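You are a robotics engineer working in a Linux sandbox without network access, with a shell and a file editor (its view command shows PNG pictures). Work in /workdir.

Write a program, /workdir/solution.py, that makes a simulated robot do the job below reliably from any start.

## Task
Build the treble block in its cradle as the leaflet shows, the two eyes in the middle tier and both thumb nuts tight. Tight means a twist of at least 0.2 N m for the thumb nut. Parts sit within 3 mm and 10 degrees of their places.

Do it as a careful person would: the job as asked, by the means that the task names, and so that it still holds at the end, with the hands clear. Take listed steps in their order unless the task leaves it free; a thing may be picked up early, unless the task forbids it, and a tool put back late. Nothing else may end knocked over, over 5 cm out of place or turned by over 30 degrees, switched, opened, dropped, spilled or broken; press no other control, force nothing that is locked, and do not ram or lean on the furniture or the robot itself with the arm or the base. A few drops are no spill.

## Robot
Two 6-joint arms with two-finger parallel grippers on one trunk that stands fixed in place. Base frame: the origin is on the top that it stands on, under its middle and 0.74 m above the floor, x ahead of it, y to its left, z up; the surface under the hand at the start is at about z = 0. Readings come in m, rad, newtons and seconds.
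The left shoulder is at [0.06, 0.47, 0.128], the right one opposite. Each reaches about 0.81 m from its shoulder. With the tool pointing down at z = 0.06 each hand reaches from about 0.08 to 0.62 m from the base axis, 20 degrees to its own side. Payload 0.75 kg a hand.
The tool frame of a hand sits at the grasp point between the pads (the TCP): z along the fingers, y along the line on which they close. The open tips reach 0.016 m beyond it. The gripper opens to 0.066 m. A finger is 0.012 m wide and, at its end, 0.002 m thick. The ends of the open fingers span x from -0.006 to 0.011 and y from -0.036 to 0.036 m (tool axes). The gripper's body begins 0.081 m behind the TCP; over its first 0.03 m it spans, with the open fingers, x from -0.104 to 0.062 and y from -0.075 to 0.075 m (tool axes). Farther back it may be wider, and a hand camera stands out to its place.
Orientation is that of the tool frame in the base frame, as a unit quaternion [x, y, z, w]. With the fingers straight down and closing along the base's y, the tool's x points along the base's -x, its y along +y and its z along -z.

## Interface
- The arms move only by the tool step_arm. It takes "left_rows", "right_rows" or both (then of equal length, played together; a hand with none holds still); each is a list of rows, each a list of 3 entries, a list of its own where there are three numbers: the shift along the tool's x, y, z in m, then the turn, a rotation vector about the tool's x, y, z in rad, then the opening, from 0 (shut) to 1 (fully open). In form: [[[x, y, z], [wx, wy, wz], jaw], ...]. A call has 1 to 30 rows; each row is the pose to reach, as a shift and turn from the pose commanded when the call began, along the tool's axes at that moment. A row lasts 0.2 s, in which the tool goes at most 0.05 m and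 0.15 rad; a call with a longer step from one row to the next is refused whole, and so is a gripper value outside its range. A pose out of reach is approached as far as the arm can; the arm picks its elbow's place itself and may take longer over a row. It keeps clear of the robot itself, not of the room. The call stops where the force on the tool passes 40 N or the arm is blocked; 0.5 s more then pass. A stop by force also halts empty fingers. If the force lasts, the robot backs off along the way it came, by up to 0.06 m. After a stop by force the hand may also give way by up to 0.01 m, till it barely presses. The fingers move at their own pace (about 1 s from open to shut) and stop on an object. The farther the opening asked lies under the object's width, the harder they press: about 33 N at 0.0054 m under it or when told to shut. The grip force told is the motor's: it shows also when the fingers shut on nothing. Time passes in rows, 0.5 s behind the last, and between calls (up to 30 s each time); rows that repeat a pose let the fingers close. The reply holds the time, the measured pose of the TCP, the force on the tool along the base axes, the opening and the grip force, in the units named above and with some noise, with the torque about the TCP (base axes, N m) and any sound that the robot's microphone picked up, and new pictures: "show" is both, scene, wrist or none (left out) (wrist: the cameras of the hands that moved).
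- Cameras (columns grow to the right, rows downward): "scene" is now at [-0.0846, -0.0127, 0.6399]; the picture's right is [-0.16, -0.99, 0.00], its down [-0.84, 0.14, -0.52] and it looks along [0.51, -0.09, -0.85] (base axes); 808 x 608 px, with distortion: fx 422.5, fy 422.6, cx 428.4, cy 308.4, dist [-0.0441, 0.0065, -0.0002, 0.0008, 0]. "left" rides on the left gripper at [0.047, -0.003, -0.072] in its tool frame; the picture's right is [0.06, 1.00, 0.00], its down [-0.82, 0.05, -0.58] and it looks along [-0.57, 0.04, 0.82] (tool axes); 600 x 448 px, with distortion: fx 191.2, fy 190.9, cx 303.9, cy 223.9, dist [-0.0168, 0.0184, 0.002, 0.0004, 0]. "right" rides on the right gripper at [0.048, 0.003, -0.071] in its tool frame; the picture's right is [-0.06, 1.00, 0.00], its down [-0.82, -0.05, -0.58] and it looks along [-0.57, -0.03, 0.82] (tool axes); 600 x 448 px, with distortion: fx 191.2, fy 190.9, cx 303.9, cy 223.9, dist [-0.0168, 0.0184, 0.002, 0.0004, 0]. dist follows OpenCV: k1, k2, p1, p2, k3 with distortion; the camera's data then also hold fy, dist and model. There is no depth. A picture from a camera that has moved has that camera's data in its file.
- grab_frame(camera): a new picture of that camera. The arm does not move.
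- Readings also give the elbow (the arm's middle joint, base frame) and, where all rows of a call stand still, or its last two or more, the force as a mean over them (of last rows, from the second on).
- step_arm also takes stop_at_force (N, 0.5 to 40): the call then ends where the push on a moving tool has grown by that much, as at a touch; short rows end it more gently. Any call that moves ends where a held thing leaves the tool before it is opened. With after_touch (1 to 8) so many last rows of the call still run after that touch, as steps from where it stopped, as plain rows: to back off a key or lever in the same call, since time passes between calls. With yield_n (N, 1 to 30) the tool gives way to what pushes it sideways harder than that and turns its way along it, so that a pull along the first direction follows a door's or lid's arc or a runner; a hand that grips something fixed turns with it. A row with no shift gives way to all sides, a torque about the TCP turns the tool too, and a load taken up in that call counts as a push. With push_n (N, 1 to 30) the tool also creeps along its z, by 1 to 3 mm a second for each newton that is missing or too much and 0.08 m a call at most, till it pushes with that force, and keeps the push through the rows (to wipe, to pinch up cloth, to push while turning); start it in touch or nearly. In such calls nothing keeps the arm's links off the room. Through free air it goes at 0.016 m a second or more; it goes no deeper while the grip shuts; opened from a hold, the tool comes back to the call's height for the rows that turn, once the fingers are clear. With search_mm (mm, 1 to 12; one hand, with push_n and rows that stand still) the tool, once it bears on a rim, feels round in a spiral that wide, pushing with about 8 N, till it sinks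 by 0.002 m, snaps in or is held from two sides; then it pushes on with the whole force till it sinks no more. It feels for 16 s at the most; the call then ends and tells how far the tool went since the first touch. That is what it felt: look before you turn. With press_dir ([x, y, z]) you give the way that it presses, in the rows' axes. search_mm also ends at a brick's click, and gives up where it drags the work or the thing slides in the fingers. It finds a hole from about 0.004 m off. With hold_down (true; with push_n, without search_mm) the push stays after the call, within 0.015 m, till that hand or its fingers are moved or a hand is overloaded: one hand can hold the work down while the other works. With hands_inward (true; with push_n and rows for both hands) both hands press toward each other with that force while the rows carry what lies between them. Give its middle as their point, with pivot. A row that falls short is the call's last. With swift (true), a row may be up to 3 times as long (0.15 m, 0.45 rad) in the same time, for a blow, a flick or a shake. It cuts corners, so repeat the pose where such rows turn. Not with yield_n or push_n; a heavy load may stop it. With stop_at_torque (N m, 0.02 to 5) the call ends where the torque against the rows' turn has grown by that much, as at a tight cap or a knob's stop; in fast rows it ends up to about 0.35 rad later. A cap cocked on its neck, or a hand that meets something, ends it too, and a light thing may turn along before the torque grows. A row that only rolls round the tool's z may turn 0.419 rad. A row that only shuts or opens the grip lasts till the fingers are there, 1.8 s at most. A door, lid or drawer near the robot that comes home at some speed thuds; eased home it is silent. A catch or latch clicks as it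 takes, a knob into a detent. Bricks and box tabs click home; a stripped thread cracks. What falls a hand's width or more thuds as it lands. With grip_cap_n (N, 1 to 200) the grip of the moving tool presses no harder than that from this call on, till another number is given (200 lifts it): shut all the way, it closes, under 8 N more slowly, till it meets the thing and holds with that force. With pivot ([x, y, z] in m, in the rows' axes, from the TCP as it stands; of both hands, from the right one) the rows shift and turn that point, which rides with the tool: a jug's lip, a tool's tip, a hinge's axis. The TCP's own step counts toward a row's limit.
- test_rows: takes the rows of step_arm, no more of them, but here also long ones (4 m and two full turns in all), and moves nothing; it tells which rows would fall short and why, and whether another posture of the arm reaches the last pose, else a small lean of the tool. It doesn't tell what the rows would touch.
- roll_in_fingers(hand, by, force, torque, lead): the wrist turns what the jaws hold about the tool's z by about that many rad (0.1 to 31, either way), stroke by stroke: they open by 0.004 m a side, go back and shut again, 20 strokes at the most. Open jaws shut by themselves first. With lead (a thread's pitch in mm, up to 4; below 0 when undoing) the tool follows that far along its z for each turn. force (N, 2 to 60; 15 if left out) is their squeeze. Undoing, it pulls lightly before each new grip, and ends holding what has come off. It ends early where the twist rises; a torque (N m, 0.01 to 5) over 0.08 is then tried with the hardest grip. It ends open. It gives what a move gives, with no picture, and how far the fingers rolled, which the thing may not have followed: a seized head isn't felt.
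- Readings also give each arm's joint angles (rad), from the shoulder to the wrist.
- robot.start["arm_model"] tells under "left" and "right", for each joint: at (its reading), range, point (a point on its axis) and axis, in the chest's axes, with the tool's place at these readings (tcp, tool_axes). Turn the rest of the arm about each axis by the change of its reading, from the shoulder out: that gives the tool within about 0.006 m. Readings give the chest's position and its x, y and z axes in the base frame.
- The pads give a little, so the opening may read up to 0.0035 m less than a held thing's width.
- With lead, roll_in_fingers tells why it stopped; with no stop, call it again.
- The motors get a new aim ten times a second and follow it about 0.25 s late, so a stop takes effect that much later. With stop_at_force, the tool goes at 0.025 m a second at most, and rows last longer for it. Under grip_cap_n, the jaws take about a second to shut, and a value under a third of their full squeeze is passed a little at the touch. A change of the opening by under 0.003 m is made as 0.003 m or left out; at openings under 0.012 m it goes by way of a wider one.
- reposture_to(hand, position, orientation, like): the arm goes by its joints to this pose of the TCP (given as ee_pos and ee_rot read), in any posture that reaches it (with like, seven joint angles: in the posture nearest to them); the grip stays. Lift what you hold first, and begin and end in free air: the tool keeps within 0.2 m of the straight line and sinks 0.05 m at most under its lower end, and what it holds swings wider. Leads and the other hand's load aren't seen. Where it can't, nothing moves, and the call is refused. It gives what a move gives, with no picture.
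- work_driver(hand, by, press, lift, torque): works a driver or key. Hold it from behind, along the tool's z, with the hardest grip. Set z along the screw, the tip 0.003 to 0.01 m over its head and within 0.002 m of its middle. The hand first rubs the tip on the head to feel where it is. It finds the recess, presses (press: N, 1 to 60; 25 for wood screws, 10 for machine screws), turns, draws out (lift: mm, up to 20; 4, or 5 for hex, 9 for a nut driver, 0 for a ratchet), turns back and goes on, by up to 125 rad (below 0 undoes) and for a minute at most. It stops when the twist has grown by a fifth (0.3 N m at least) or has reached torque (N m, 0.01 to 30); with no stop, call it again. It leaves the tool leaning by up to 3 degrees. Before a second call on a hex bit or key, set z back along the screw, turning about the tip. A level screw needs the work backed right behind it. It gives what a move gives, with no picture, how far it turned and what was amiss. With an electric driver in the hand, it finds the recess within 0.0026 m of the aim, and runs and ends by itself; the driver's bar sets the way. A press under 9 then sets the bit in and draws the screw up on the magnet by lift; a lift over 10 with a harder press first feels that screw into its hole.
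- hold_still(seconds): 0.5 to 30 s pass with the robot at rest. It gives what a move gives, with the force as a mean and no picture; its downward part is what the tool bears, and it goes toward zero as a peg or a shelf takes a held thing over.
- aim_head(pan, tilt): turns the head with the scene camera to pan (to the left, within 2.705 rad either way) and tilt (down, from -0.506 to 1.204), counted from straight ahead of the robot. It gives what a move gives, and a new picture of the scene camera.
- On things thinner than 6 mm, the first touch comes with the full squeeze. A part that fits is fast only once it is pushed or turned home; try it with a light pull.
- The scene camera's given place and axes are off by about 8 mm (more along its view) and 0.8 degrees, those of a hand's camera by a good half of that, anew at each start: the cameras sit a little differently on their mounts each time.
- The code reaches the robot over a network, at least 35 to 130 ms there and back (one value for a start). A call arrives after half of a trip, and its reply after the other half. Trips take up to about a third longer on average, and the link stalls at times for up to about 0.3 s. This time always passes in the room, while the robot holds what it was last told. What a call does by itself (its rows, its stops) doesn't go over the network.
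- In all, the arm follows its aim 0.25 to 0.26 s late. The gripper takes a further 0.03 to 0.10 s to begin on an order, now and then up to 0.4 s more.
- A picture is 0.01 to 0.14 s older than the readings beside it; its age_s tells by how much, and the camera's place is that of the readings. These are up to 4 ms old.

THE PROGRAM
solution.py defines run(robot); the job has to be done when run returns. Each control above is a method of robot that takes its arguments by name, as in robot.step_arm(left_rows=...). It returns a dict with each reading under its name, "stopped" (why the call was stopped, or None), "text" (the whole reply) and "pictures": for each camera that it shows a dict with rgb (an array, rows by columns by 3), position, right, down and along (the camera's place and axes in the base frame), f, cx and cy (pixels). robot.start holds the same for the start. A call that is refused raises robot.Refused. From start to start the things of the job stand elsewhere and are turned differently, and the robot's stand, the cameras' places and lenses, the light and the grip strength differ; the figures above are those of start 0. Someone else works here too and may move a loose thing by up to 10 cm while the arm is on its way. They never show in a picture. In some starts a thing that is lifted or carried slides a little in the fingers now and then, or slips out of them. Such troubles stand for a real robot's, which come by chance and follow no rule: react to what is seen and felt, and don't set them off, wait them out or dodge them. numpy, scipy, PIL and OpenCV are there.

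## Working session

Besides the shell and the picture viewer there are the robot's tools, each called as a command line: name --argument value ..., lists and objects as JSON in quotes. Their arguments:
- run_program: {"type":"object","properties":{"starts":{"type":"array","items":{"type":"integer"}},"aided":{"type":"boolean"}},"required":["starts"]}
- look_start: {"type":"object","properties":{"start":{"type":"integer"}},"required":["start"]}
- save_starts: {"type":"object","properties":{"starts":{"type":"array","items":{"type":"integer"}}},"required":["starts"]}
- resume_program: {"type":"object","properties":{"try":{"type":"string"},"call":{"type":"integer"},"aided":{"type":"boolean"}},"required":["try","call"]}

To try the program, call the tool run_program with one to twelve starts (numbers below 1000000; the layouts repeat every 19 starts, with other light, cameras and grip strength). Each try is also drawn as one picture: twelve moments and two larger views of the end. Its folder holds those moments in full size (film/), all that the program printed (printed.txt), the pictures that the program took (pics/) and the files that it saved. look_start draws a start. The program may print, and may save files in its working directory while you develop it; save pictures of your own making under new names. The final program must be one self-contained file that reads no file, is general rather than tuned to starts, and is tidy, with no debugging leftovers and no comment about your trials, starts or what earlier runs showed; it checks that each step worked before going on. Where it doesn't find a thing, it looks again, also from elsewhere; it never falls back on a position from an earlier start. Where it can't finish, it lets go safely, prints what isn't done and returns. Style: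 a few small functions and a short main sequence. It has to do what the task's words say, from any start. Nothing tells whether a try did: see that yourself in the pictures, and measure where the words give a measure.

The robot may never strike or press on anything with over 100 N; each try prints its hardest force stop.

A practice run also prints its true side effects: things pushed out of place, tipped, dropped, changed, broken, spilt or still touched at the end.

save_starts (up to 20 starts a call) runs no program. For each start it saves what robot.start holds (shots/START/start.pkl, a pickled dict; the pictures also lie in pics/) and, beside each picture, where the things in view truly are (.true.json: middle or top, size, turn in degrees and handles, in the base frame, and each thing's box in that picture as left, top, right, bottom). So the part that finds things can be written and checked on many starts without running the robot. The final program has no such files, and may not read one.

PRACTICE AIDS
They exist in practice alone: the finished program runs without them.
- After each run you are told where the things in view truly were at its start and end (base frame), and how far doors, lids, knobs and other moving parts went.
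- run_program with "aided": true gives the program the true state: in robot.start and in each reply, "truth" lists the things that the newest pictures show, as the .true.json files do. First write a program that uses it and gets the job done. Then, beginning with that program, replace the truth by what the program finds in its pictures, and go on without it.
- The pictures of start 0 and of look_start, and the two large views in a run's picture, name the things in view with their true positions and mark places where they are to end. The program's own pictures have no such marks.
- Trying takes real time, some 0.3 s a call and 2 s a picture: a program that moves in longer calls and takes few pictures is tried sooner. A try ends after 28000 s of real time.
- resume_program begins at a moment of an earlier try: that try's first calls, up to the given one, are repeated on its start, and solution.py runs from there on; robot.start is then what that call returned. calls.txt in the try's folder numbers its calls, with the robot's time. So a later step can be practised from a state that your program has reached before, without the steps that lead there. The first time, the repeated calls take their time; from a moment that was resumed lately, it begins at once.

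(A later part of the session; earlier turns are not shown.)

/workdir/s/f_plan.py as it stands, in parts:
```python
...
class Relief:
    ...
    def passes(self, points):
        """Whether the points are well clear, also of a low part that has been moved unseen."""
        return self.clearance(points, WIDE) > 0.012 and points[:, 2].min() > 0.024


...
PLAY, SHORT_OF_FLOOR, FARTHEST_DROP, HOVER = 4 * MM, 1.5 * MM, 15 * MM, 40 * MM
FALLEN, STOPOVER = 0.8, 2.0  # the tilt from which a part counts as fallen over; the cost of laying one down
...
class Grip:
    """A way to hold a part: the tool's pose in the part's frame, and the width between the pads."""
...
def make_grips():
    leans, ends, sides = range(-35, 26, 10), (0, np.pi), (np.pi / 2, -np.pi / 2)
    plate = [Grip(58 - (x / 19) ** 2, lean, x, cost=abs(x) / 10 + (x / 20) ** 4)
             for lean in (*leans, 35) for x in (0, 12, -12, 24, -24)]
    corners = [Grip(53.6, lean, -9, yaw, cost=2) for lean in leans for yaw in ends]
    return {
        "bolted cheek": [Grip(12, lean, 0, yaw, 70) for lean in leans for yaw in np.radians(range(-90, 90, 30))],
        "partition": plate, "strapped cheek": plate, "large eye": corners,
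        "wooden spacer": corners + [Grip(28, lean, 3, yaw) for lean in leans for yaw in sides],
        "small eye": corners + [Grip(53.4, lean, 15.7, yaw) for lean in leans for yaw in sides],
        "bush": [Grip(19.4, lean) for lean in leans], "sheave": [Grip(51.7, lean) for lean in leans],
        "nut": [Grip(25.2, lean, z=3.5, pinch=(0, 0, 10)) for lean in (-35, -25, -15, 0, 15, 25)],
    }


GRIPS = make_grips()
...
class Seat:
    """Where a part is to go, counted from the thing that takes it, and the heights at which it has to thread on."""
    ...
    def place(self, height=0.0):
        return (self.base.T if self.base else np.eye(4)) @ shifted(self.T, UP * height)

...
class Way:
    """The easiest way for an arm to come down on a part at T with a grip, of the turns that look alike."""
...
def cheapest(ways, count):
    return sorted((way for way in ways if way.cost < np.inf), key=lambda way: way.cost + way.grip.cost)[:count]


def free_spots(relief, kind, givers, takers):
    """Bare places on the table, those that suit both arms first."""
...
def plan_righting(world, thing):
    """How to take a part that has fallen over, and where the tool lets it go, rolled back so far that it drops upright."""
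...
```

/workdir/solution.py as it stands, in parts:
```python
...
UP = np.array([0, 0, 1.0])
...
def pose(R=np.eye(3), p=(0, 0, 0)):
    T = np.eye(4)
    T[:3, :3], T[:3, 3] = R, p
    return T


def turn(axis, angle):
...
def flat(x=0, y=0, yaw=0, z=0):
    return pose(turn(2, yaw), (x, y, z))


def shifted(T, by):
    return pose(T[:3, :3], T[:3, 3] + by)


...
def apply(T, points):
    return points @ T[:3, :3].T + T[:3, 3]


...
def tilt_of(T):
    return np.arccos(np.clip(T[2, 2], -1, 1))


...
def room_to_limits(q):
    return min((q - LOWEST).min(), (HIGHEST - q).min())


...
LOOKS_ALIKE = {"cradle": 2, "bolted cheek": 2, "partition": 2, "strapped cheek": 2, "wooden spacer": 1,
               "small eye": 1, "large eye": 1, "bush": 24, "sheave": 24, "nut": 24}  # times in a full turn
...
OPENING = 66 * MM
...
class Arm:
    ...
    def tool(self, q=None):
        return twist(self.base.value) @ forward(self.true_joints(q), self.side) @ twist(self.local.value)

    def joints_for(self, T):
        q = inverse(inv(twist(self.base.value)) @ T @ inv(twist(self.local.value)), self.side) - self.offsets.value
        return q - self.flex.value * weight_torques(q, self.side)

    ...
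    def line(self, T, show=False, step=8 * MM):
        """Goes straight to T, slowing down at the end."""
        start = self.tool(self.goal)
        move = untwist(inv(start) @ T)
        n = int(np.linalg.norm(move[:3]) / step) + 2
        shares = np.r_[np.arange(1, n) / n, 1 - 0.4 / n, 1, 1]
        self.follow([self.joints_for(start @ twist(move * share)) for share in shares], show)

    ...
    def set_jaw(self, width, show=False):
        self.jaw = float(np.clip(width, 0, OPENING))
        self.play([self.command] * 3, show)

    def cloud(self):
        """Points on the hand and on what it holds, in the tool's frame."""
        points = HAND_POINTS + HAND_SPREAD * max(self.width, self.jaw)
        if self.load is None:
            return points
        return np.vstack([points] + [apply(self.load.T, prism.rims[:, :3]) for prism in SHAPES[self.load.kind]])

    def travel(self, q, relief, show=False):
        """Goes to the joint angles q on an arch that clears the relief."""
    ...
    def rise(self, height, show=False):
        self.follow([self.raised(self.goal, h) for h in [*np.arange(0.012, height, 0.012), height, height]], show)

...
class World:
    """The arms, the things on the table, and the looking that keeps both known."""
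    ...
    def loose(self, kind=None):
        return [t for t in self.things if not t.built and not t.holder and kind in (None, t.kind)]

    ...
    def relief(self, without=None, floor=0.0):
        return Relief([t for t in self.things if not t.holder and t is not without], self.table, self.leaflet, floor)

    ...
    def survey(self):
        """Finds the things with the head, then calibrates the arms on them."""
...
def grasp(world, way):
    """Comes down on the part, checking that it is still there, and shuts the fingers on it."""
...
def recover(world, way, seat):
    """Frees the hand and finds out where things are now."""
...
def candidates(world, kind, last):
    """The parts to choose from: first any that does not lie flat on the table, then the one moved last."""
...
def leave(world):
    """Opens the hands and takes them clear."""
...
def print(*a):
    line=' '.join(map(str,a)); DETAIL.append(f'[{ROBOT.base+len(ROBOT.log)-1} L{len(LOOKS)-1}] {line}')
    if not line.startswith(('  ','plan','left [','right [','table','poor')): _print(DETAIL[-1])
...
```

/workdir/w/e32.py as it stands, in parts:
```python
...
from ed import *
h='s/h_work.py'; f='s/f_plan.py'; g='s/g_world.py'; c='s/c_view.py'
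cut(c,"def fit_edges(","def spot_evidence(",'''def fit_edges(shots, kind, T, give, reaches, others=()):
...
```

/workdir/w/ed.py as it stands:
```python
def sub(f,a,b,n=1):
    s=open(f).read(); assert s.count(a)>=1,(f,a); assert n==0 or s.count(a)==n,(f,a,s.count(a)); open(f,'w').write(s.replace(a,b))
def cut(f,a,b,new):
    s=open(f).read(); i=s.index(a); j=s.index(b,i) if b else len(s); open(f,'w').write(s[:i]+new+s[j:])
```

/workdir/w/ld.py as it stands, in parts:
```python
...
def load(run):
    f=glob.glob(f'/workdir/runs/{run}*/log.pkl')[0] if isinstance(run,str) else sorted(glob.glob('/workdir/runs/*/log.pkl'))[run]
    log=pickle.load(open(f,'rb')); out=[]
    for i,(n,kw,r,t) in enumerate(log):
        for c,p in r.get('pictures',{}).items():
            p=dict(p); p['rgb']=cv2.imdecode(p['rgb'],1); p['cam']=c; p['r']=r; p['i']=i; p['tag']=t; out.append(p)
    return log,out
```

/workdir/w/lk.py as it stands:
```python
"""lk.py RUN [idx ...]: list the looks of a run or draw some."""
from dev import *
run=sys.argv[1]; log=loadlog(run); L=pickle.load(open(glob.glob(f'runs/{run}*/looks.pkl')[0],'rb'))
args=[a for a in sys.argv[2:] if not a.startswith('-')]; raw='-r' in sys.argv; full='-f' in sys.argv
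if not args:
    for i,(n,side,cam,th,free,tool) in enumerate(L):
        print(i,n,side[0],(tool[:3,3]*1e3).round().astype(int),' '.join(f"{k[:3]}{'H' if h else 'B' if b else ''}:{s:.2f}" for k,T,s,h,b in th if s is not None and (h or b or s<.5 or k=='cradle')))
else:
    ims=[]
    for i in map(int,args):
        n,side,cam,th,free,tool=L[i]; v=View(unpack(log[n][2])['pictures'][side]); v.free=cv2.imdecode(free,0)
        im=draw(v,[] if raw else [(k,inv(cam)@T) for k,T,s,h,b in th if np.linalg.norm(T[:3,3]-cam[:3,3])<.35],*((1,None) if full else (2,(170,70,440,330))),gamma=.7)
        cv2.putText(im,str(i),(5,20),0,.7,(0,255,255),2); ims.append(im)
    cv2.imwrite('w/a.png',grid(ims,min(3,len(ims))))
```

View /workdir/w/a.png

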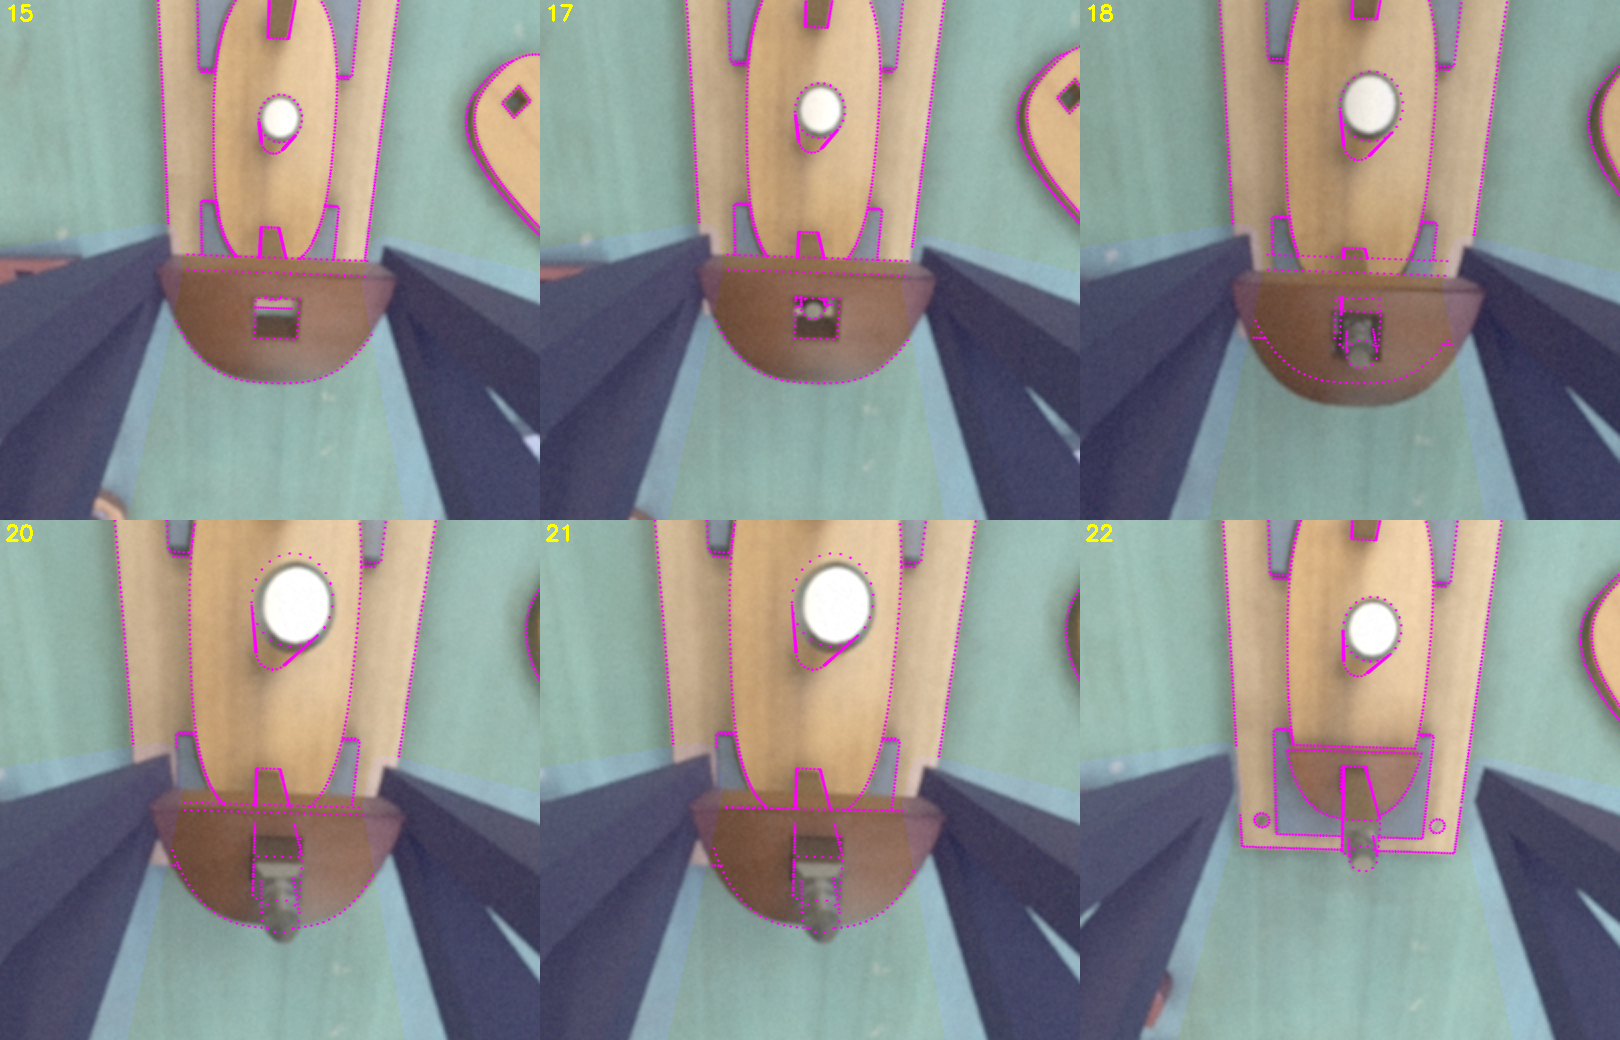

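```bash
cd /workdir && grep -h "STOP" runs/0[2-4]*/detail.txt | sed 's/^\[[^]]*\] *//' | sed 's/[0-9]\+/N/g' | cut -c1-110 | sort | uniq -c | sort -rn | head; grep -l "left the\|no longer\|slipped out" runs/*/detail.txt runs/*/printed.txt runs/*/calls.txt 2>/dev/null; grep -h "Trying again" runs/03[5-9]*/detail.txt runs/04*/detail.txt | sed 's/^\[[^]]*\] *//' | sort | uniq -c; cat runs/028_start35/printed.txt | head -40 | cut -c1-200
```

```text
     24 STOP stopped in row N (right hand): the torque grew by the amount asked; the commanded pose is now the measure
     18 STOP out of reach ["right hand out of reach, approached as far as the arm can: row N (row N: the arm would mee
     15 STOP stopped in row N (left hand): the torque grew by the amount asked; the commanded pose is now the measured
     11 STOP out of reach ["left hand out of reach, approached as far as the arm can: row N (row N: the arm would meet
      4 STOP stopped in row N (left hand): the held thing left the tool; the commanded pose is now the measured one []
      1 STOP stopped in row N (right hand): the held thing left the tool; the commanded pose is now the measured one [
runs/026_start12/detail.txt
runs/028_start35/detail.txt
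runs/033_start35/detail.txt
runs/028_start35/printed.txt
runs/033_start35/printed.txt
      2 Trying again, as the bolted cheek has slipped
      1 Trying again, as the bolted cheek is not where it was
      2 Trying again, as the bush has slipped
      1 Trying again, as the bush is not where it was
      1 Trying again, as the large eye is not where it was
      1 Trying again, as the nut is not on its stud
      1 Trying again, as the nut is not where it was
      1 Trying again, as the partition has slipped
      1 Trying again, as the partition is not where it was
      1 Trying again, as the sheave is not where it was
      2 Trying again, as the small eye is not where it was
      1 Trying again, as the wooden spacer has slipped
      4 Trying again, as the wooden spacer is not where it was
      1 Trying again, as things have been moved
[34 L-1] add bush [ 0.621 -0.306] 1.42
[90 L23] wiggle wooden spacer 0 5.3 [-0.5  0.8  4.3  3.2  0.  -3.8] [-1.4 -5.3  9.2]
[91 L24] slid? wooden spacer 0.80 0.51 [-0.5 -0.  -0.1 -2.4  9.2 12.4]
[91 L25] wiggle wooden spacer 0 4.3 [ -0.7   0.5   4.   -0.8 -11.9 -22.1] [-3.6 -6.6  7.5]
[145 L47] wiggle partition 0 4.2 [-0.3 -0.4 -0.5 -2.9 -1.6 -0.3] [2.3 2.5 6.3]
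[158 L51] Trying again, as the left arm was held up: stopped in row 8 (left hand): the held thing left the tool; the commanded pose is now the measured one
[161 L52] add small eye [0.115 0.187] 1.69
[209 L71] Trying again, as the right arm was held up: stopped in row 5 (right hand): the held thing left the tool; the commanded pose is now the measured one
[212 L72] add bush [ 0.174 -0.367] 1.36
[217 L75] slid? bush 0.46 0.19 [ 0.1 -0.1 -1.7  0.   7.9 -0.1]
[217 L76] Trying again, as the bush has slipped
[225 L77] add bush [ 0.178 -0.368] 1.33
[231 L80] slid? bush 0.46 0.31 [ 0.4 -1.   0.4 -0.4  1.4 -0.2]
[231 L81] Trying again, as the bush has slipped
[236 L82] add bush [ 0.177 -0.369] 1.31
[239 L84] Trying again, as the bush is not where it was
[244 L85] add bush [ 0.179 -0.37 ] 1.25
[248 L87] Trying again, as the bush is not where it was
[253 L88] add bush [ 0.179 -0.37 ] 1.28
[257 L90] Trying again, as the bush is not where it was
[262 L91] add bush [ 0.179 -0.37 ] 1.24
[266 L93] Trying again, as the bush is not where it was
[271 L94] add bush [ 0.179 -0.37 ] 1.23
[275 L96] Trying again, as the bush is not where it was
[280 L97] add bush [ 0.179 -0.37 ] 1.27
[293 L104] slid? bush 0.64 0.15 [-0.3  0.   0.8  0.  -0.  -0.1]
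[293 L105] Trying again, as the bush has slipped
[302 L106] add bush [ 0.187 -0.364] 1.31
[302 L106] Stopped, as the bush cannot be got into its place. Not fitted: bush, sheave, partition, wooden spacer, wooden spacer, bush, sheave, strapped cheek, nut, nut
real 969 cpu 60
```

```bash
cd /workdir && cat runs/033_start35/printed.txt | cut -c1-200; echo; ls runs; grep -n "PRACTICE\|righting\|Stopped, as" runs/033_start47/detail.txt runs/034*/detail.txt | cut -c1-200
```

```text
[34 L-1] examine bush [ 0.605 -0.303  0.024] 3
[38 L1] fit bush 1.29 (array([ 0.622, -0.308,  0.   ]), 'tilt 0')
[72 L19] slid? wooden spacer 0.95 0.67 [ -1.8   0.3   1.2   5.5  30.  -10.9]
[119 L37] Trying again, as the bush does not lie in its place
[121 L37] examine bush [ 0.391 -0.071  0.032] 3
[125 L39] fit bush 0.85 (array([ 0.388, -0.08 ,  0.03 ]), 'tilt 87')
[126 L40] fit bush 0.75 (array([ 0.392, -0.072,  0.022]), 'tilt 3')
[126 L40] on posts bush [  1.    0.7  -2.3  26.7 -47.4   0.6]
[142 L46] pressed 18 4 11.2 [ -0.1  -0.1   2.6  -7.1   0.2 146.1] [ -9.5 -11.2   4.6]
[143 L47] slid? sheave 0.77 0.40 [  1.1  -0.1  -1.1  -1.4 -56.8  -0.1]
[143 L48] after [  0.5   0.2   3.5  56.4 -26.8 146.1] 0.75
[145 L48] pressed 24 4 3.5 [  0.3   0.5   2.5  51.2 -26.  140.6] [-10.7 -12.6  13.7]
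[146 L49] after [  0.1   0.1   2.7  55.3 -20.7 152. ] 0.62
[148 L49] pressed 24 4 2.7 [ -0.    0.8   1.4  56.8 -24.5 149.4] [-5.2 -5.3 15.3]
[149 L50] after [  0.2   0.5   0.6  64.4 -24.6 148.2] 0.63
[285 L104] slid? wooden spacer 0.95 0.53 [ -1.2   0.2   0.3   5.   -7.2 -13.5]
[290 L108] wiggle wooden spacer 20 7.0 [ 0.5 -0.7 -1.8  4.  -2.6  3. ] [ 1.6 -2.1  2.8]
[304 L112] Trying again, as the left arm was held up: out of reach
[310 L113] examine wooden spacer [0.475 0.007 0.008] 2
[321 L115] fit wooden spacer 1.44 (array([0.477, 0.009, 0.   ]), 'tilt 0')
[326 L117] Trying again, as the left arm was held up: stopped in row 3 (left hand): the held thing left the tool; the commanded pose is now the measured one
[328 L118] gone [('wooden spacer', array([0.477, 0.008]), 0)]
[328 L118] examine wooden spacer [0.398 0.021 0.008] 3
[330 L119] examine wooden spacer [ 0.49  -0.026  0.008] 1
[334 L120] fit wooden spacer 1.45 (array([ 0.487, -0.019,  0.   ]), 'tilt 0')
[352 L128] Stopped, as no way was found to bring a bush to its place. Not fitted: bush, sheave, strapped cheek, nut, nut
real 1126 cpu 82

002_start2
003_start2
004_start2
005_start0
006_start2
007_start3
008_start4
009_start4
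010_start4
011_start4
012_start9
013_start4
014_start4
015_start4
016_start3
017_start19
017_start20
017_start21
017_start22
017_start23
017_start24
017_start25
017_start26
017_start27
017_start28
017_start29
017_start30
018_start4
019_start12
019_start4
020_start12
020_start4
021_start4
022_start12
023_start12
024_start12
025_start12
026_start12
027_start12
028_start35
028_start40
029_start41
029_start47
030_start41
031_start41
032_start41
033_start35
033_start47
034_start47
035_start114
035_start119
036_start129
036_start133
037_start115
037_start128
037_start130
037_start132
038_start130
039_start135
039_start137
039_start149
039_start151
040_start139
040_start140
040_start141
040_start142
040_start143
040_start144
runs/033_start47/detail.txt:51:[97 L27] PRACTICE DROP bush [ 0.327 -0.024  0.124]
runs/033_start47/detail.txt:70:[145 L47] plan righting bush 3.5 left w 19 tilt 89 -> 14 take 1.3
runs/033_start47/detail.txt:93:[185 L61] PRACTICE DROP sheave [ 0.292 -0.08   0.175]
runs/033_start47/detail.txt:181:[425 L175] PRACTICE DROP partition [ 0.351 -0.036  0.138]
runs/033_start47/detail.txt:220:[514 L209] PRACTICE DROP small eye [0.183 0.103 0.104]
runs/033_start47/detail.txt:247:[554 L226] PRACTICE DROP large eye [0.397 0.02  0.121]
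runs/033_start47/detail.txt:269:[593 L239] PRACTICE DROP bush [0.166 0.038 0.109]
runs/033_start47/detail.txt:316:[677 L268] PRACTICE DROP wooden spacer [0.325 0.248 0.113]
runs/033_start47/detail.txt:363:[746 L289] Stopped, as the wooden spacer cannot be got into its place. Not fitted: wooden spacer, bush, sheave, strapped cheek, nut, nutgrep: runs/034*/detail.txt: No such file or directory
```

```bash
cd /workdir && tail -22 runs/037_start130/detail.txt | cut -c1-170; python3 w/lk.py 037_start130 165 166 167 -r -f 2>&1 | tail -1 || true; python3 w/lk.py 037_start130 | tail -5
```

```text
[389 L156]   lower 0 [ -0.5   0.2   0.7 -12.1  18.9   5.1] [-6.2 -7.7  1.1]
[391 L156]   stroke 0 False q 2.70 lag 2 w 24.1 [-8.6, -9.7, 0.6] [0.1, -0.2, 0.04]
[392 L157]   regrip [ 1.1 -1.  -6.9] share 0.71 z 114.6
[395 L157]   stroke 1 False q 2.69 lag 5 w 24.1 [-13.4, -18.0, -1.0] [0.28, -0.16, 0.12]
[396 L158]   regrip [ 0.3 -1.1 -6.4] share 0.71 z 114.2
[399 L158]   stroke 2 False q 2.70 lag 3 w 24.8 [-9.8, -11.7, -0.2] [0.31, -0.23, 0.1]
[400 L159]   regrip [-0.2 -0.7 -1.7] share 0.73 z 113.2
[402 L159]   stroke 3 False q 2.69 lag 5 w 24.8 [-6.0, -8.5, -1.1] [0.14, 0.01, 0.08]
[403 L160]   regrip [-0.1 -0.4 -5.6] share 0.74 z 112.5
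[406 L160]   stroke 4 False q 2.70 lag 3 w 24.5 [12.5, 16.0, 11.3] [-0.39, 0.08, 0.06]
[407 L161]   regrip [ 0.1 -0.4 -2.2] share 0.73 z 111.4
[409 L161]   stroke 5 False q 2.69 lag 5 w 24.1 [-19.6, -27.1, -5.5] [0.42, -0.21, 0.09]
[410 L162]   regrip [-0.1 -0.6  0.1] share 0.00 z 111.4
[412 L162]   stroke 6 False q 2.70 lag 3 w 0.0 [-4.4, -3.6, 0.5] [-0.2, 0.29, 0.01]
[413 L163]   regrip [-0.1 -0.3 -6. ] share 0.00 z 111.4
[414 L163] Trying again, as the nut is not on its stud
[416 L163] examine nut [ 0.388 -0.024  0.122] 1
[417 L164] fit nut 0.43 (array([ 0.389, -0.024,  0.106]), 'tilt 11')
[420 L164] examine nut [ 0.389 -0.096  0.115] 3
[422 L165] examine nut [ 0.52  -0.029  0.008] 1
[423 L166] fit nut 0.82 (array([ 0.499, -0.017,  0.016]), 'tilt 92')
[423 L166] Stopped, as no way was found to set the nut upright. Not fitted: nut, nut
IndexError: list index out of range
162 410 r [389 -25 131] nut:0.00 cra:0.30 bolB:0.20
163 413 r [389 -25 125] nut:0.00 nut:0.00 cra:0.50 bolB:0.08
164 417 r [372 -24 193] nut:0.00 cra:0.71 bolB:0.00
165 422 r [376 -91 182] nut:0.00 cra:0.57 bolB:0.00
166 423 r [506 -36  78] nut:0.00 cra:0.31 bolB:0.14
```

View /workdir/w/a.png

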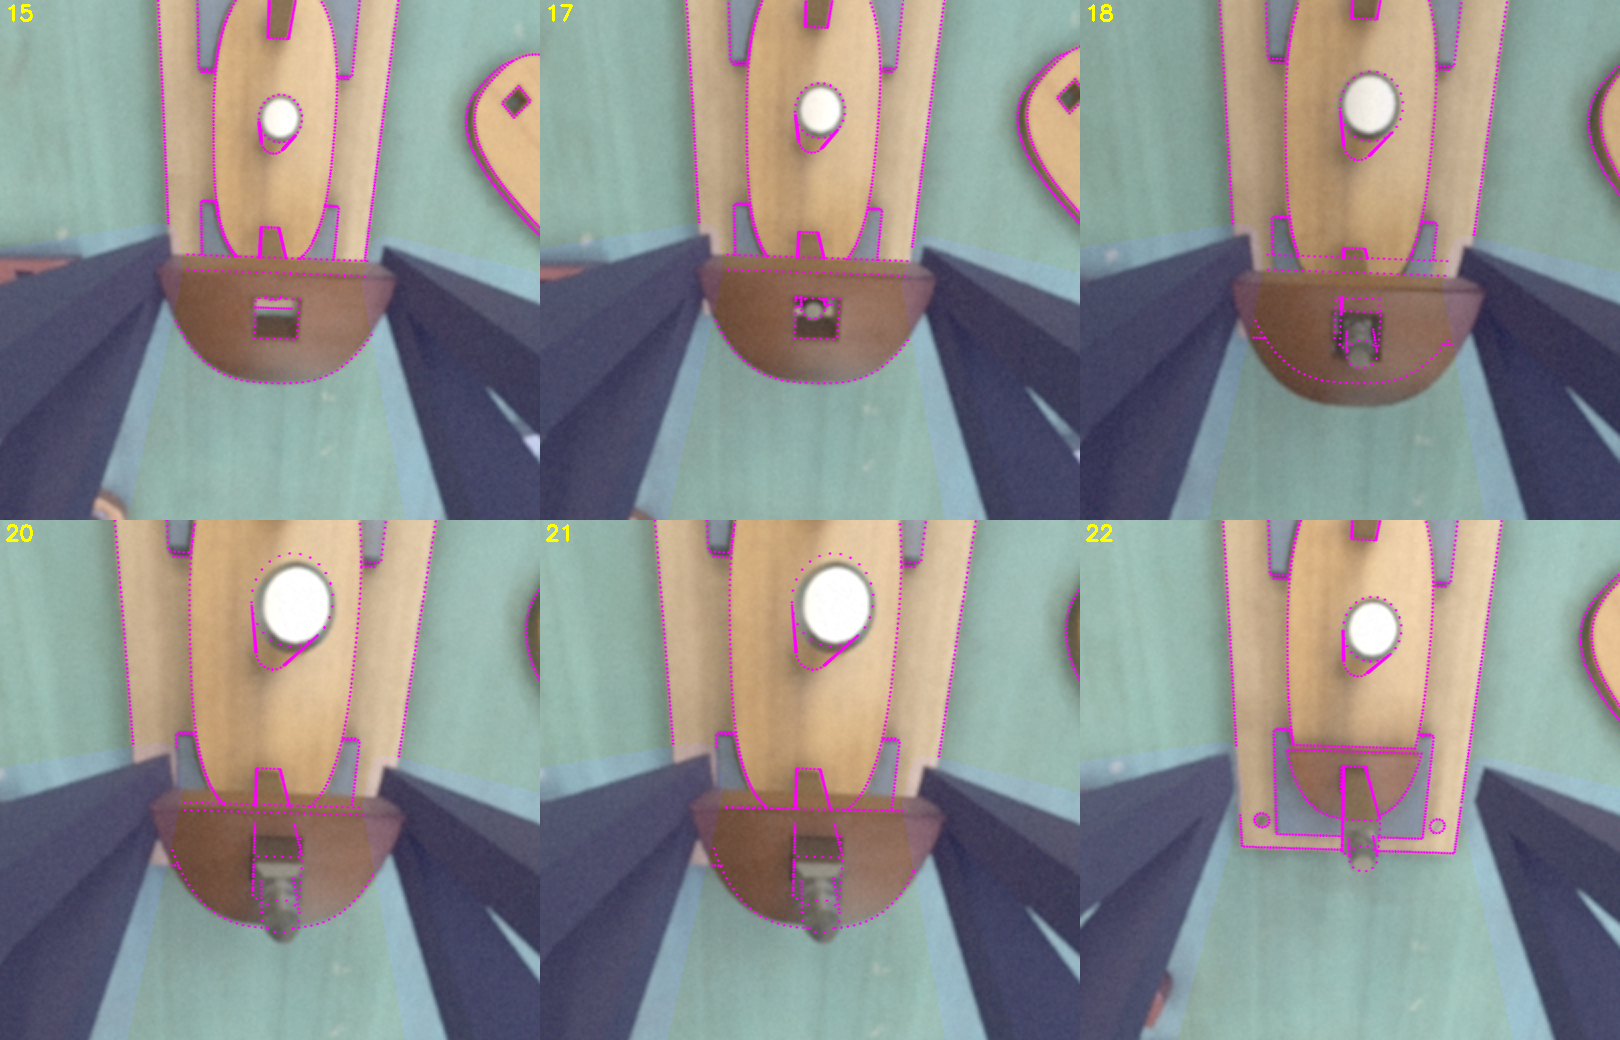

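```bash
cd /workdir && python3 - <<'E'
import sys; sys.path.insert(0,'w')
from ed import *
sub('s/f_plan.py','''    corners = [Grip(53.6, lean, -9, yaw, cost=2) for lean in leans for yaw in ends]
''','''    corners = [Grip(53.6, lean, -9, yaw, cost=3.5) for lean in leans for yaw in ends]  # tips easily in the fingers
''')
E
cat > w/drill.py <<'E'

# ---- dev drill: practice drops over the table
def _tell(world,kind):
    tr=[t for a in world.arms for t in a.reply.get('truth',[]) if kind.split()[-1] in t['name']]
    print('TRUTH',kind,{(tuple(np.round(t['centre'],3).tolist()),tuple(np.round(t['foot_top_z'],3).tolist())) for t in tr},'EST',[(t.T[:3,3].round(3),round(np.degrees(tilt_of(t.T)))) for t in world.loose(kind)])
def _run(robot):
    world=World(robot); world.survey(); far=Seat(flat(0.9,0.9))
    for kind,tilt,h in DRILL:
        print('DRILL',kind,tilt,h)
        try:
            thing=world.loose(kind)[0]; rel=world.relief(without=thing)
            take=cheapest([Way(a,g,LOOKS_ALIKE[kind],thing.T,rel,HOVER) for a in world.arms for g in GRIPS[kind]],1)[0]; take.thing=thing; arm=take.arm
            grasp(world,take); arm.line(shifted(arm.tool(arm.goal),UP*.03))
            spot=free_spots(rel,kind,[take],[take])[0]; T=arm.tool(arm.goal); T[:3,3]=[*spot,h]
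            c=[flat(*spot)@pose(turn(2,y))@flat(*-spot)@T@pose(turn(1,s*np.radians(tilt))) for y in np.arange(12)*.52 for s in(1,-1)]
            c=[next(shifted(T,UP*d) for d in np.arange(0,.3,.005) if rel.passes(apply(shifted(T,UP*d),arm.cloud())) or d>.29) for T in c]
            T=max(c,key=lambda T:min(room_to_limits(arm.joints_for(T)),.2)-T[2,3])
            arm.travel(arm.joints_for(T),rel); print('PRACTICE DROP',kind,arm.load.place()[:3,3].round(3),round(np.degrees(tilt_of(arm.load.place())))); arm.set_jaw(OPENING); arm.set_jaw(0)
            for attempt in range(5):
                recover(world,take,far); _tell(world,kind)
                things=candidates(world,kind,take)
                if tilt_of(things[0].T)<FALLEN: break
                take,haven=plan_righting(world,things[0])
                try: grasp(world,take); take.haven=haven
                except Trouble as e: print('T',e)
        except Failure as e:
            print('FAIL',e)
            for a in world.arms: a.load=None; a.set_jaw(OPENING); a.rise(.04)
    leave(world)
E
./mk; cat w/drill.py >> solution.py; echo "DRILL=[('nut',0,.06),('nut',45,.05),('nut',75,.05),('nut',30,.13),('nut',90,.06),('nut',60,.1),('strapped cheek',60,.1),('bolted cheek',0,.13),('bolted cheek',25,.13)]; LIMIT=2400" >> solution.py; python3 -m py_compile solution.py
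```

```text
(no output)
```

run_program --starts '[47,41]' --aided true

```text
start 47: the program ran to its end; ended at 993 s after 245 calls; force stops 0; side effects: none; picture: runs/041_start47/film.png
truly, at the start (base frame, m): bolted cheek middle [0.45, 0.158, 0.054], turned -144.0 degrees; wooden spacer middle [0.141, 0.365, 0.009], turned -53.0 degrees; wooden spacer middle [0.251, 0.323, 0.009], turned 12.0 degrees; sheave bush middle [0.055, -0.271, 0.008], turned 68.0 degrees; block sheave middle [0.257, -0.357, 0.008], turned 140.0 degrees; block partition middle [0.375, -0.248, 0.005], turned -78.0 degrees; large eye spacer middle [0.383, 0.332, 0.009], turned -65.0 degrees; small eye spacer middle [0.171, 0.143, 0.009], turned 12.0 degrees; sheave bush middle [0.155, 0.047, 0.008], turned 143.0 degrees; block sheave middle [0.113, -0.129, 0.008], turned 67.0 degrees; block partition middle [0.492, -0.236, 0.005], turned -98.0 degrees; wooden spacer middle [0.226, -0.015, 0.009], turned -151.0 degrees; wooden spacer middle [0.186, 0.24, 0.009], turned 171.0 degrees; sheave bush middle [0.62, -0.308, 0.008], turned 110.0 degrees; block sheave middle [0.243, -0.114, 0.008], turned -30.0 degrees; strapped cheek middle [0.276, 0.161, 0.007], turned -70.0 degrees
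truly, at the end (base frame, m): bolted cheek middle [0.329, 0.255, 0.054], turned -143.0 degrees; wooden spacer middle [0.141, 0.365, 0.009], turned -53.0 degrees; wooden spacer middle [0.251, 0.323, 0.009], turned 12.0 degrees; sheave bush middle [0.055, -0.271, 0.008], turned 68.0 degrees; block sheave middle [0.257, -0.357, 0.008], turned 140.0 degrees; block partition middle [0.375, -0.248, 0.005], turned -78.0 degrees; large eye spacer middle [0.383, 0.332, 0.009], turned -65.0 degrees; small eye spacer middle [0.171, 0.143, 0.009], turned 12.0 degrees; sheave bush middle [0.155, 0.047, 0.008], turned 143.0 degrees; block sheave middle [0.113, -0.129, 0.008], turned 67.0 degrees; block partition middle [0.492, -0.236, 0.005], turned -98.0 degrees; wooden spacer middle [0.226, -0.015, 0.009], turned -151.0 degrees; wooden spacer middle [0.186, 0.24, 0.009], turned 171.0 degrees; sheave bush middle [0.62, -0.308, 0.008], turned 110.0 degrees; block sheave middle [0.243, -0.114, 0.008], turned -30.0 degrees; strapped cheek middle [0.323, 0.136, 0.007], turned -11.0 degrees
 'tilt 0')
[120 L27] TRUTH nut set() EST [(array([ 0.207, -0.097,  0.   ]), 0), (array([ 0.44 , -0.357,  0.   ]), 0)]
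[120 L27] DRILL nut 90 0.06
[128 L29] PRACTICE DROP nut [ 0.193 -0.094  0.093] 90
[137 L30] examine nut [ 0.199 -0.086  0.008] 3
[140 L32] fit nut 1.37 (array([ 0.199, -0.086,  0.   ]), 'tilt 0')
[140 L32] TRUTH nut set() EST [(array([ 0.44 , -0.356, -0.   ]), 0), (array([ 0.199, -0.086,  0.   ]), 0)]
[140 L32] DRILL nut 60 0.1
[147 L34] PRACTICE DROP nut [ 0.442 -0.378  0.09 ] 60
[152 L35] examine nut [ 0.471 -0.337  0.008] 3
[155 L37] fit nut 1.33 (array([ 0.474, -0.334,  0.013]), 'tilt 179')
[155 L37] TRUTH nut set() EST [(array([ 0.199, -0.086,  0.   ]), 0), (array([ 0.474, -0.334,  0.013]), 179)]
[168 L40] examine nut [ 0.29  -0.195  0.008] 3
[171 L42] fit nut 1.26 (array([ 0.297, -0.194,  0.012]), 'tilt 91')
[171 L42] TRUTH nut set() EST [(array([ 0.198, -0.086, -0.   ]), 0), (array([ 0.297, -0.194,  0.012]), 91)]
[185 L45] examine nut [ 0.29  -0.195  0.008] 3
[188 L47] fit nut 1.38 (array([ 0.29 , -0.195,  0.   ]), 'tilt 0')
[188 L47] TRUTH nut set() EST [(array([ 0.198, -0.086, -0.   ]), 0), (array([ 0.29 , -0.195,  0.   ]), 0)]
[188 L47] DRILL strapped cheek 60 0.1
[198 L49] PRACTICE DROP strapped cheek [0.278 0.147 0.087] 60
[207 L50] examine strapped cheek [0.324 0.139 0.008] 3
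[210 L52] fit strapped cheek 1.18 (array([0.324, 0.139, 0.   ]), 'tilt 0')
[210 L52] TRUTH strapped cheek {((0.45, 0.158, 0.054), (0.0, 0.109)), ((0.323, 0.136, 0.007), (0.0, 0.014)), ((0.276, 0.161, 0.007), (0.0, 0.014))} EST [(array([0.324, 0.139, 0.   ]), 0)]
[210 L52] DRILL bolted cheek 0 0.13
[217 L54] PRACTICE DROP bolted cheek [0.353 0.226 0.043] 0
[222 L55] examine bolted cheek [0.354 0.226 0.008] 3
[224 L57] fit bolted cheek 1.18 (array([0.354, 0.226, 0.   ]), 'tilt 0')
[224 L57] TRUTH bolted cheek {((0.323, 0.136, 0.007), (0.0, 0.014)), ((0.353, 0.223, 0.054), (0.0, 0.109)), ((0.45, 0.158, 0.054), (0.0, 0.109)), ((0.276, 0.161, 0.007), (0.0, 0.014))} EST [(array([0.354, 0.226, 0.   ]), 0)]
[224 L57] DRILL bolted cheek 25 0.13
[230 L59] PRACTICE DROP bolted cheek [0.331 0.257 0.051] 25
[238 L60] examine bolted cheek [0.329 0.259 0.008] 3
[241 L62] fit bolted cheek 1.16 (array([0.329, 0.258, 0.   ]), 'tilt 0')
[241 L62] TRUTH bolted cheek {((0.323, 0.136, 0.007), (0.0, 0.014)), ((0.45, 0.158, 0.054), (0.0, 0.109)), ((0.329, 0.255, 0.054), (0.0, 0.109)), ((0.276, 0.161, 0.007), (0.0, 0.014))} EST [(array([0.329, 0.258, 0.   ]), 0)]
real 673 cpu 113

start 41: the program ran to its end; ended at 1795 s after 362 calls; force stops 0; side effects: none; picture: runs/041_start41/film.png
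truly, at the start (base frame, m): bolted cheek middle [0.55, 0.389, 0.054], turned -78.0 degrees; wooden spacer middle [0.151, -0.149, 0.009], turned 14.0 degrees; wooden spacer middle [0.317, -0.021, 0.009], turned -26.0 degrees; sheave bush middle [0.383, -0.305, 0.008], turned 72.0 degrees; block sheave middle [0.294, -0.322, 0.008], turned 13.0 degrees; block partition middle [0.509, 0.075, 0.005], turned -152.0 degrees; large eye spacer middle [0.459, 0.197, 0.009], turned 10.0 degrees; small eye spacer middle [0.236, 0.094, 0.009], turned -155.0 degrees; sheave bush middle [0.512, -0.23, 0.008], turned -2.0 degrees; block sheave middle [0.272, -0.454, 0.008], turned -135.0 degrees; block partition middle [0.49, -0.104, 0.005], turned -121.0 degrees; wooden spacer middle [0.157, 0.223, 0.009], turned 127.0 degrees; wooden spacer middle [0.135, 0.34, 0.009], turned 35.0 degrees; sheave bush middle [0.258, -0.03, 0.008], turned 26.0 degrees; block sheave middle [0.501, -0.381, 0.008], turned -63.0 degrees; strapped cheek middle [0.331, 0.17, 0.007], turned -79.0 degrees
truly, at the end (base frame, m): bolted cheek middle [0.154, 0.157, 0.064], turned -81.0 degrees; wooden spacer middle [0.151, -0.149, 0.009], turned 14.0 degrees; wooden spacer middle [0.317, -0.021, 0.009], turned -26.0 degrees; sheave bush middle [0.383, -0.305, 0.008], turned 72.0 degrees; block sheave middle [0.294, -0.322, 0.008], turned 13.0 degrees; block partition middle [0.509, 0.075, 0.005], turned -152.0 degrees; large eye spacer middle [0.459, 0.197, 0.009], turned 11.0 degrees; small eye spacer middle [0.236, 0.094, 0.009], turned -155.0 degrees; sheave bush middle [0.512, -0.23, 0.008], turned -2.0 degrees; block sheave middle [0.272, -0.454, 0.008], turned -135.0 degrees; block partition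 middle [0.49, -0.104, 0.005], turned -121.0 degrees; wooden spacer middle [0.155, 0.232, 0.009], turned 127.0 degrees; wooden spacer middle [0.135, 0.34, 0.009], turned 35.0 degrees; sheave bush middle [0.258, -0.03, 0.008], turned 26.0 degrees; block sheave middle [0.501, -0.381, 0.008], turned -63.0 degrees; strapped cheek middle [0.407, 0.231, 0.018], turned -93.0 degrees
 up: stopped in row 13 (right hand): the held thing left the tool; the commanded pose is now the measured one
[201 L52] DRILL strapped cheek 60 0.1
[211 L54] PRACTICE DROP strapped cheek [0.405 0.288 0.088] 60
[225 L61] examine strapped cheek [0.405 0.243 0.008] 3
[228 L63] fit strapped cheek 1.36 (array([0.408, 0.235, 0.011]), 'tilt 23')
[228 L63] TRUTH strapped cheek {((0.407, 0.231, 0.018), (-0.002, 0.037)), ((0.331, 0.17, 0.007), (0.0, 0.014)), ((0.55, 0.389, 0.054), (0.0, 0.109))} EST [(array([0.408, 0.235, 0.011]), 23)]
[228 L63] DRILL bolted cheek 0 0.13
[236 L65] PRACTICE DROP bolted cheek [0.157 0.106 0.044] 0
[241 L66] examine bolted cheek [0.164 0.101 0.008] 3
[243 L68] fit bolted cheek 1.26 (array([0.164, 0.101, 0.   ]), 'tilt 0')
[243 L68] TRUTH bolted cheek {((0.165, 0.098, 0.054), (0.0, 0.109)), ((0.55, 0.389, 0.054), (0.0, 0.109)), ((0.407, 0.231, 0.018), (-0.002, 0.037)), ((0.331, 0.17, 0.007), (0.0, 0.014))} EST [(array([0.164, 0.101, 0.   ]), 0)]
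[243 L68] DRILL bolted cheek 25 0.13
[249 L70] PRACTICE DROP bolted cheek [0.154 0.144 0.051] 25
[257 L71] examine bolted cheek [0.147 0.169 0.008] 3
[260 L73] fit bolted cheek 0.00 False
[262 L74] fit bolted cheek 0.00 False
[267 L78] gone [('wooden spacer', array([0.157, 0.223]), 0)]
[267 L78] examine wooden spacer [0.155 0.231 0.008] 3
[269 L80] fit wooden spacer 1.09 (array([0.155, 0.232, 0.   ]), 'tilt 0')
[290 L98] examine bolted cheek [0.145 0.201 0.024] 3
[295 L100] fit bolted cheek 0.00 False
[297 L101] fit bolted cheek 0.00 False
[297 L101] examine bolted cheek [0.159 0.186 0.008] 3
[299 L103] fit bolted cheek 0.00 False
[301 L104] fit bolted cheek 0.00 False
[301 L104] examine bolted cheek [0.145 0.14  0.008] 3
[303 L106] fit bolted cheek 0.00 False
[305 L107] fit bolted cheek 0.00 False
[305 L107] TRUTH bolted cheek {((0.407, 0.231, 0.018), (-0.002, 0.037)), ((0.154, 0.157, 0.064), (-0.001, 0.129))} EST []
[308 L107] examine bolted cheek [0.152 0.171 0.008] 3
[311 L109] fit bolted cheek 0.00 False
[313 L110] fit bolted cheek 0.00 False
[338 L132] examine bolted cheek [0.137 0.191 0.008] 3
[343 L134] fit bolted cheek 0.00 False
[345 L135] fit bolted cheek 0.00 False
[345 L135] examine bolted cheek [0.145 0.14  0.008] 3
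[347 L137] fit bolted cheek 0.00 False
[349 L138] fit bolted cheek 0.00 False
[349 L138] examine bolted cheek [0.131 0.168 0.008] 3
[351 L140] fit bolted cheek 0.00 False
[353 L141] fit bolted cheek 0.00 False
[353 L141] FAIL no bolted cheek was found
real 1249 cpu 333
```

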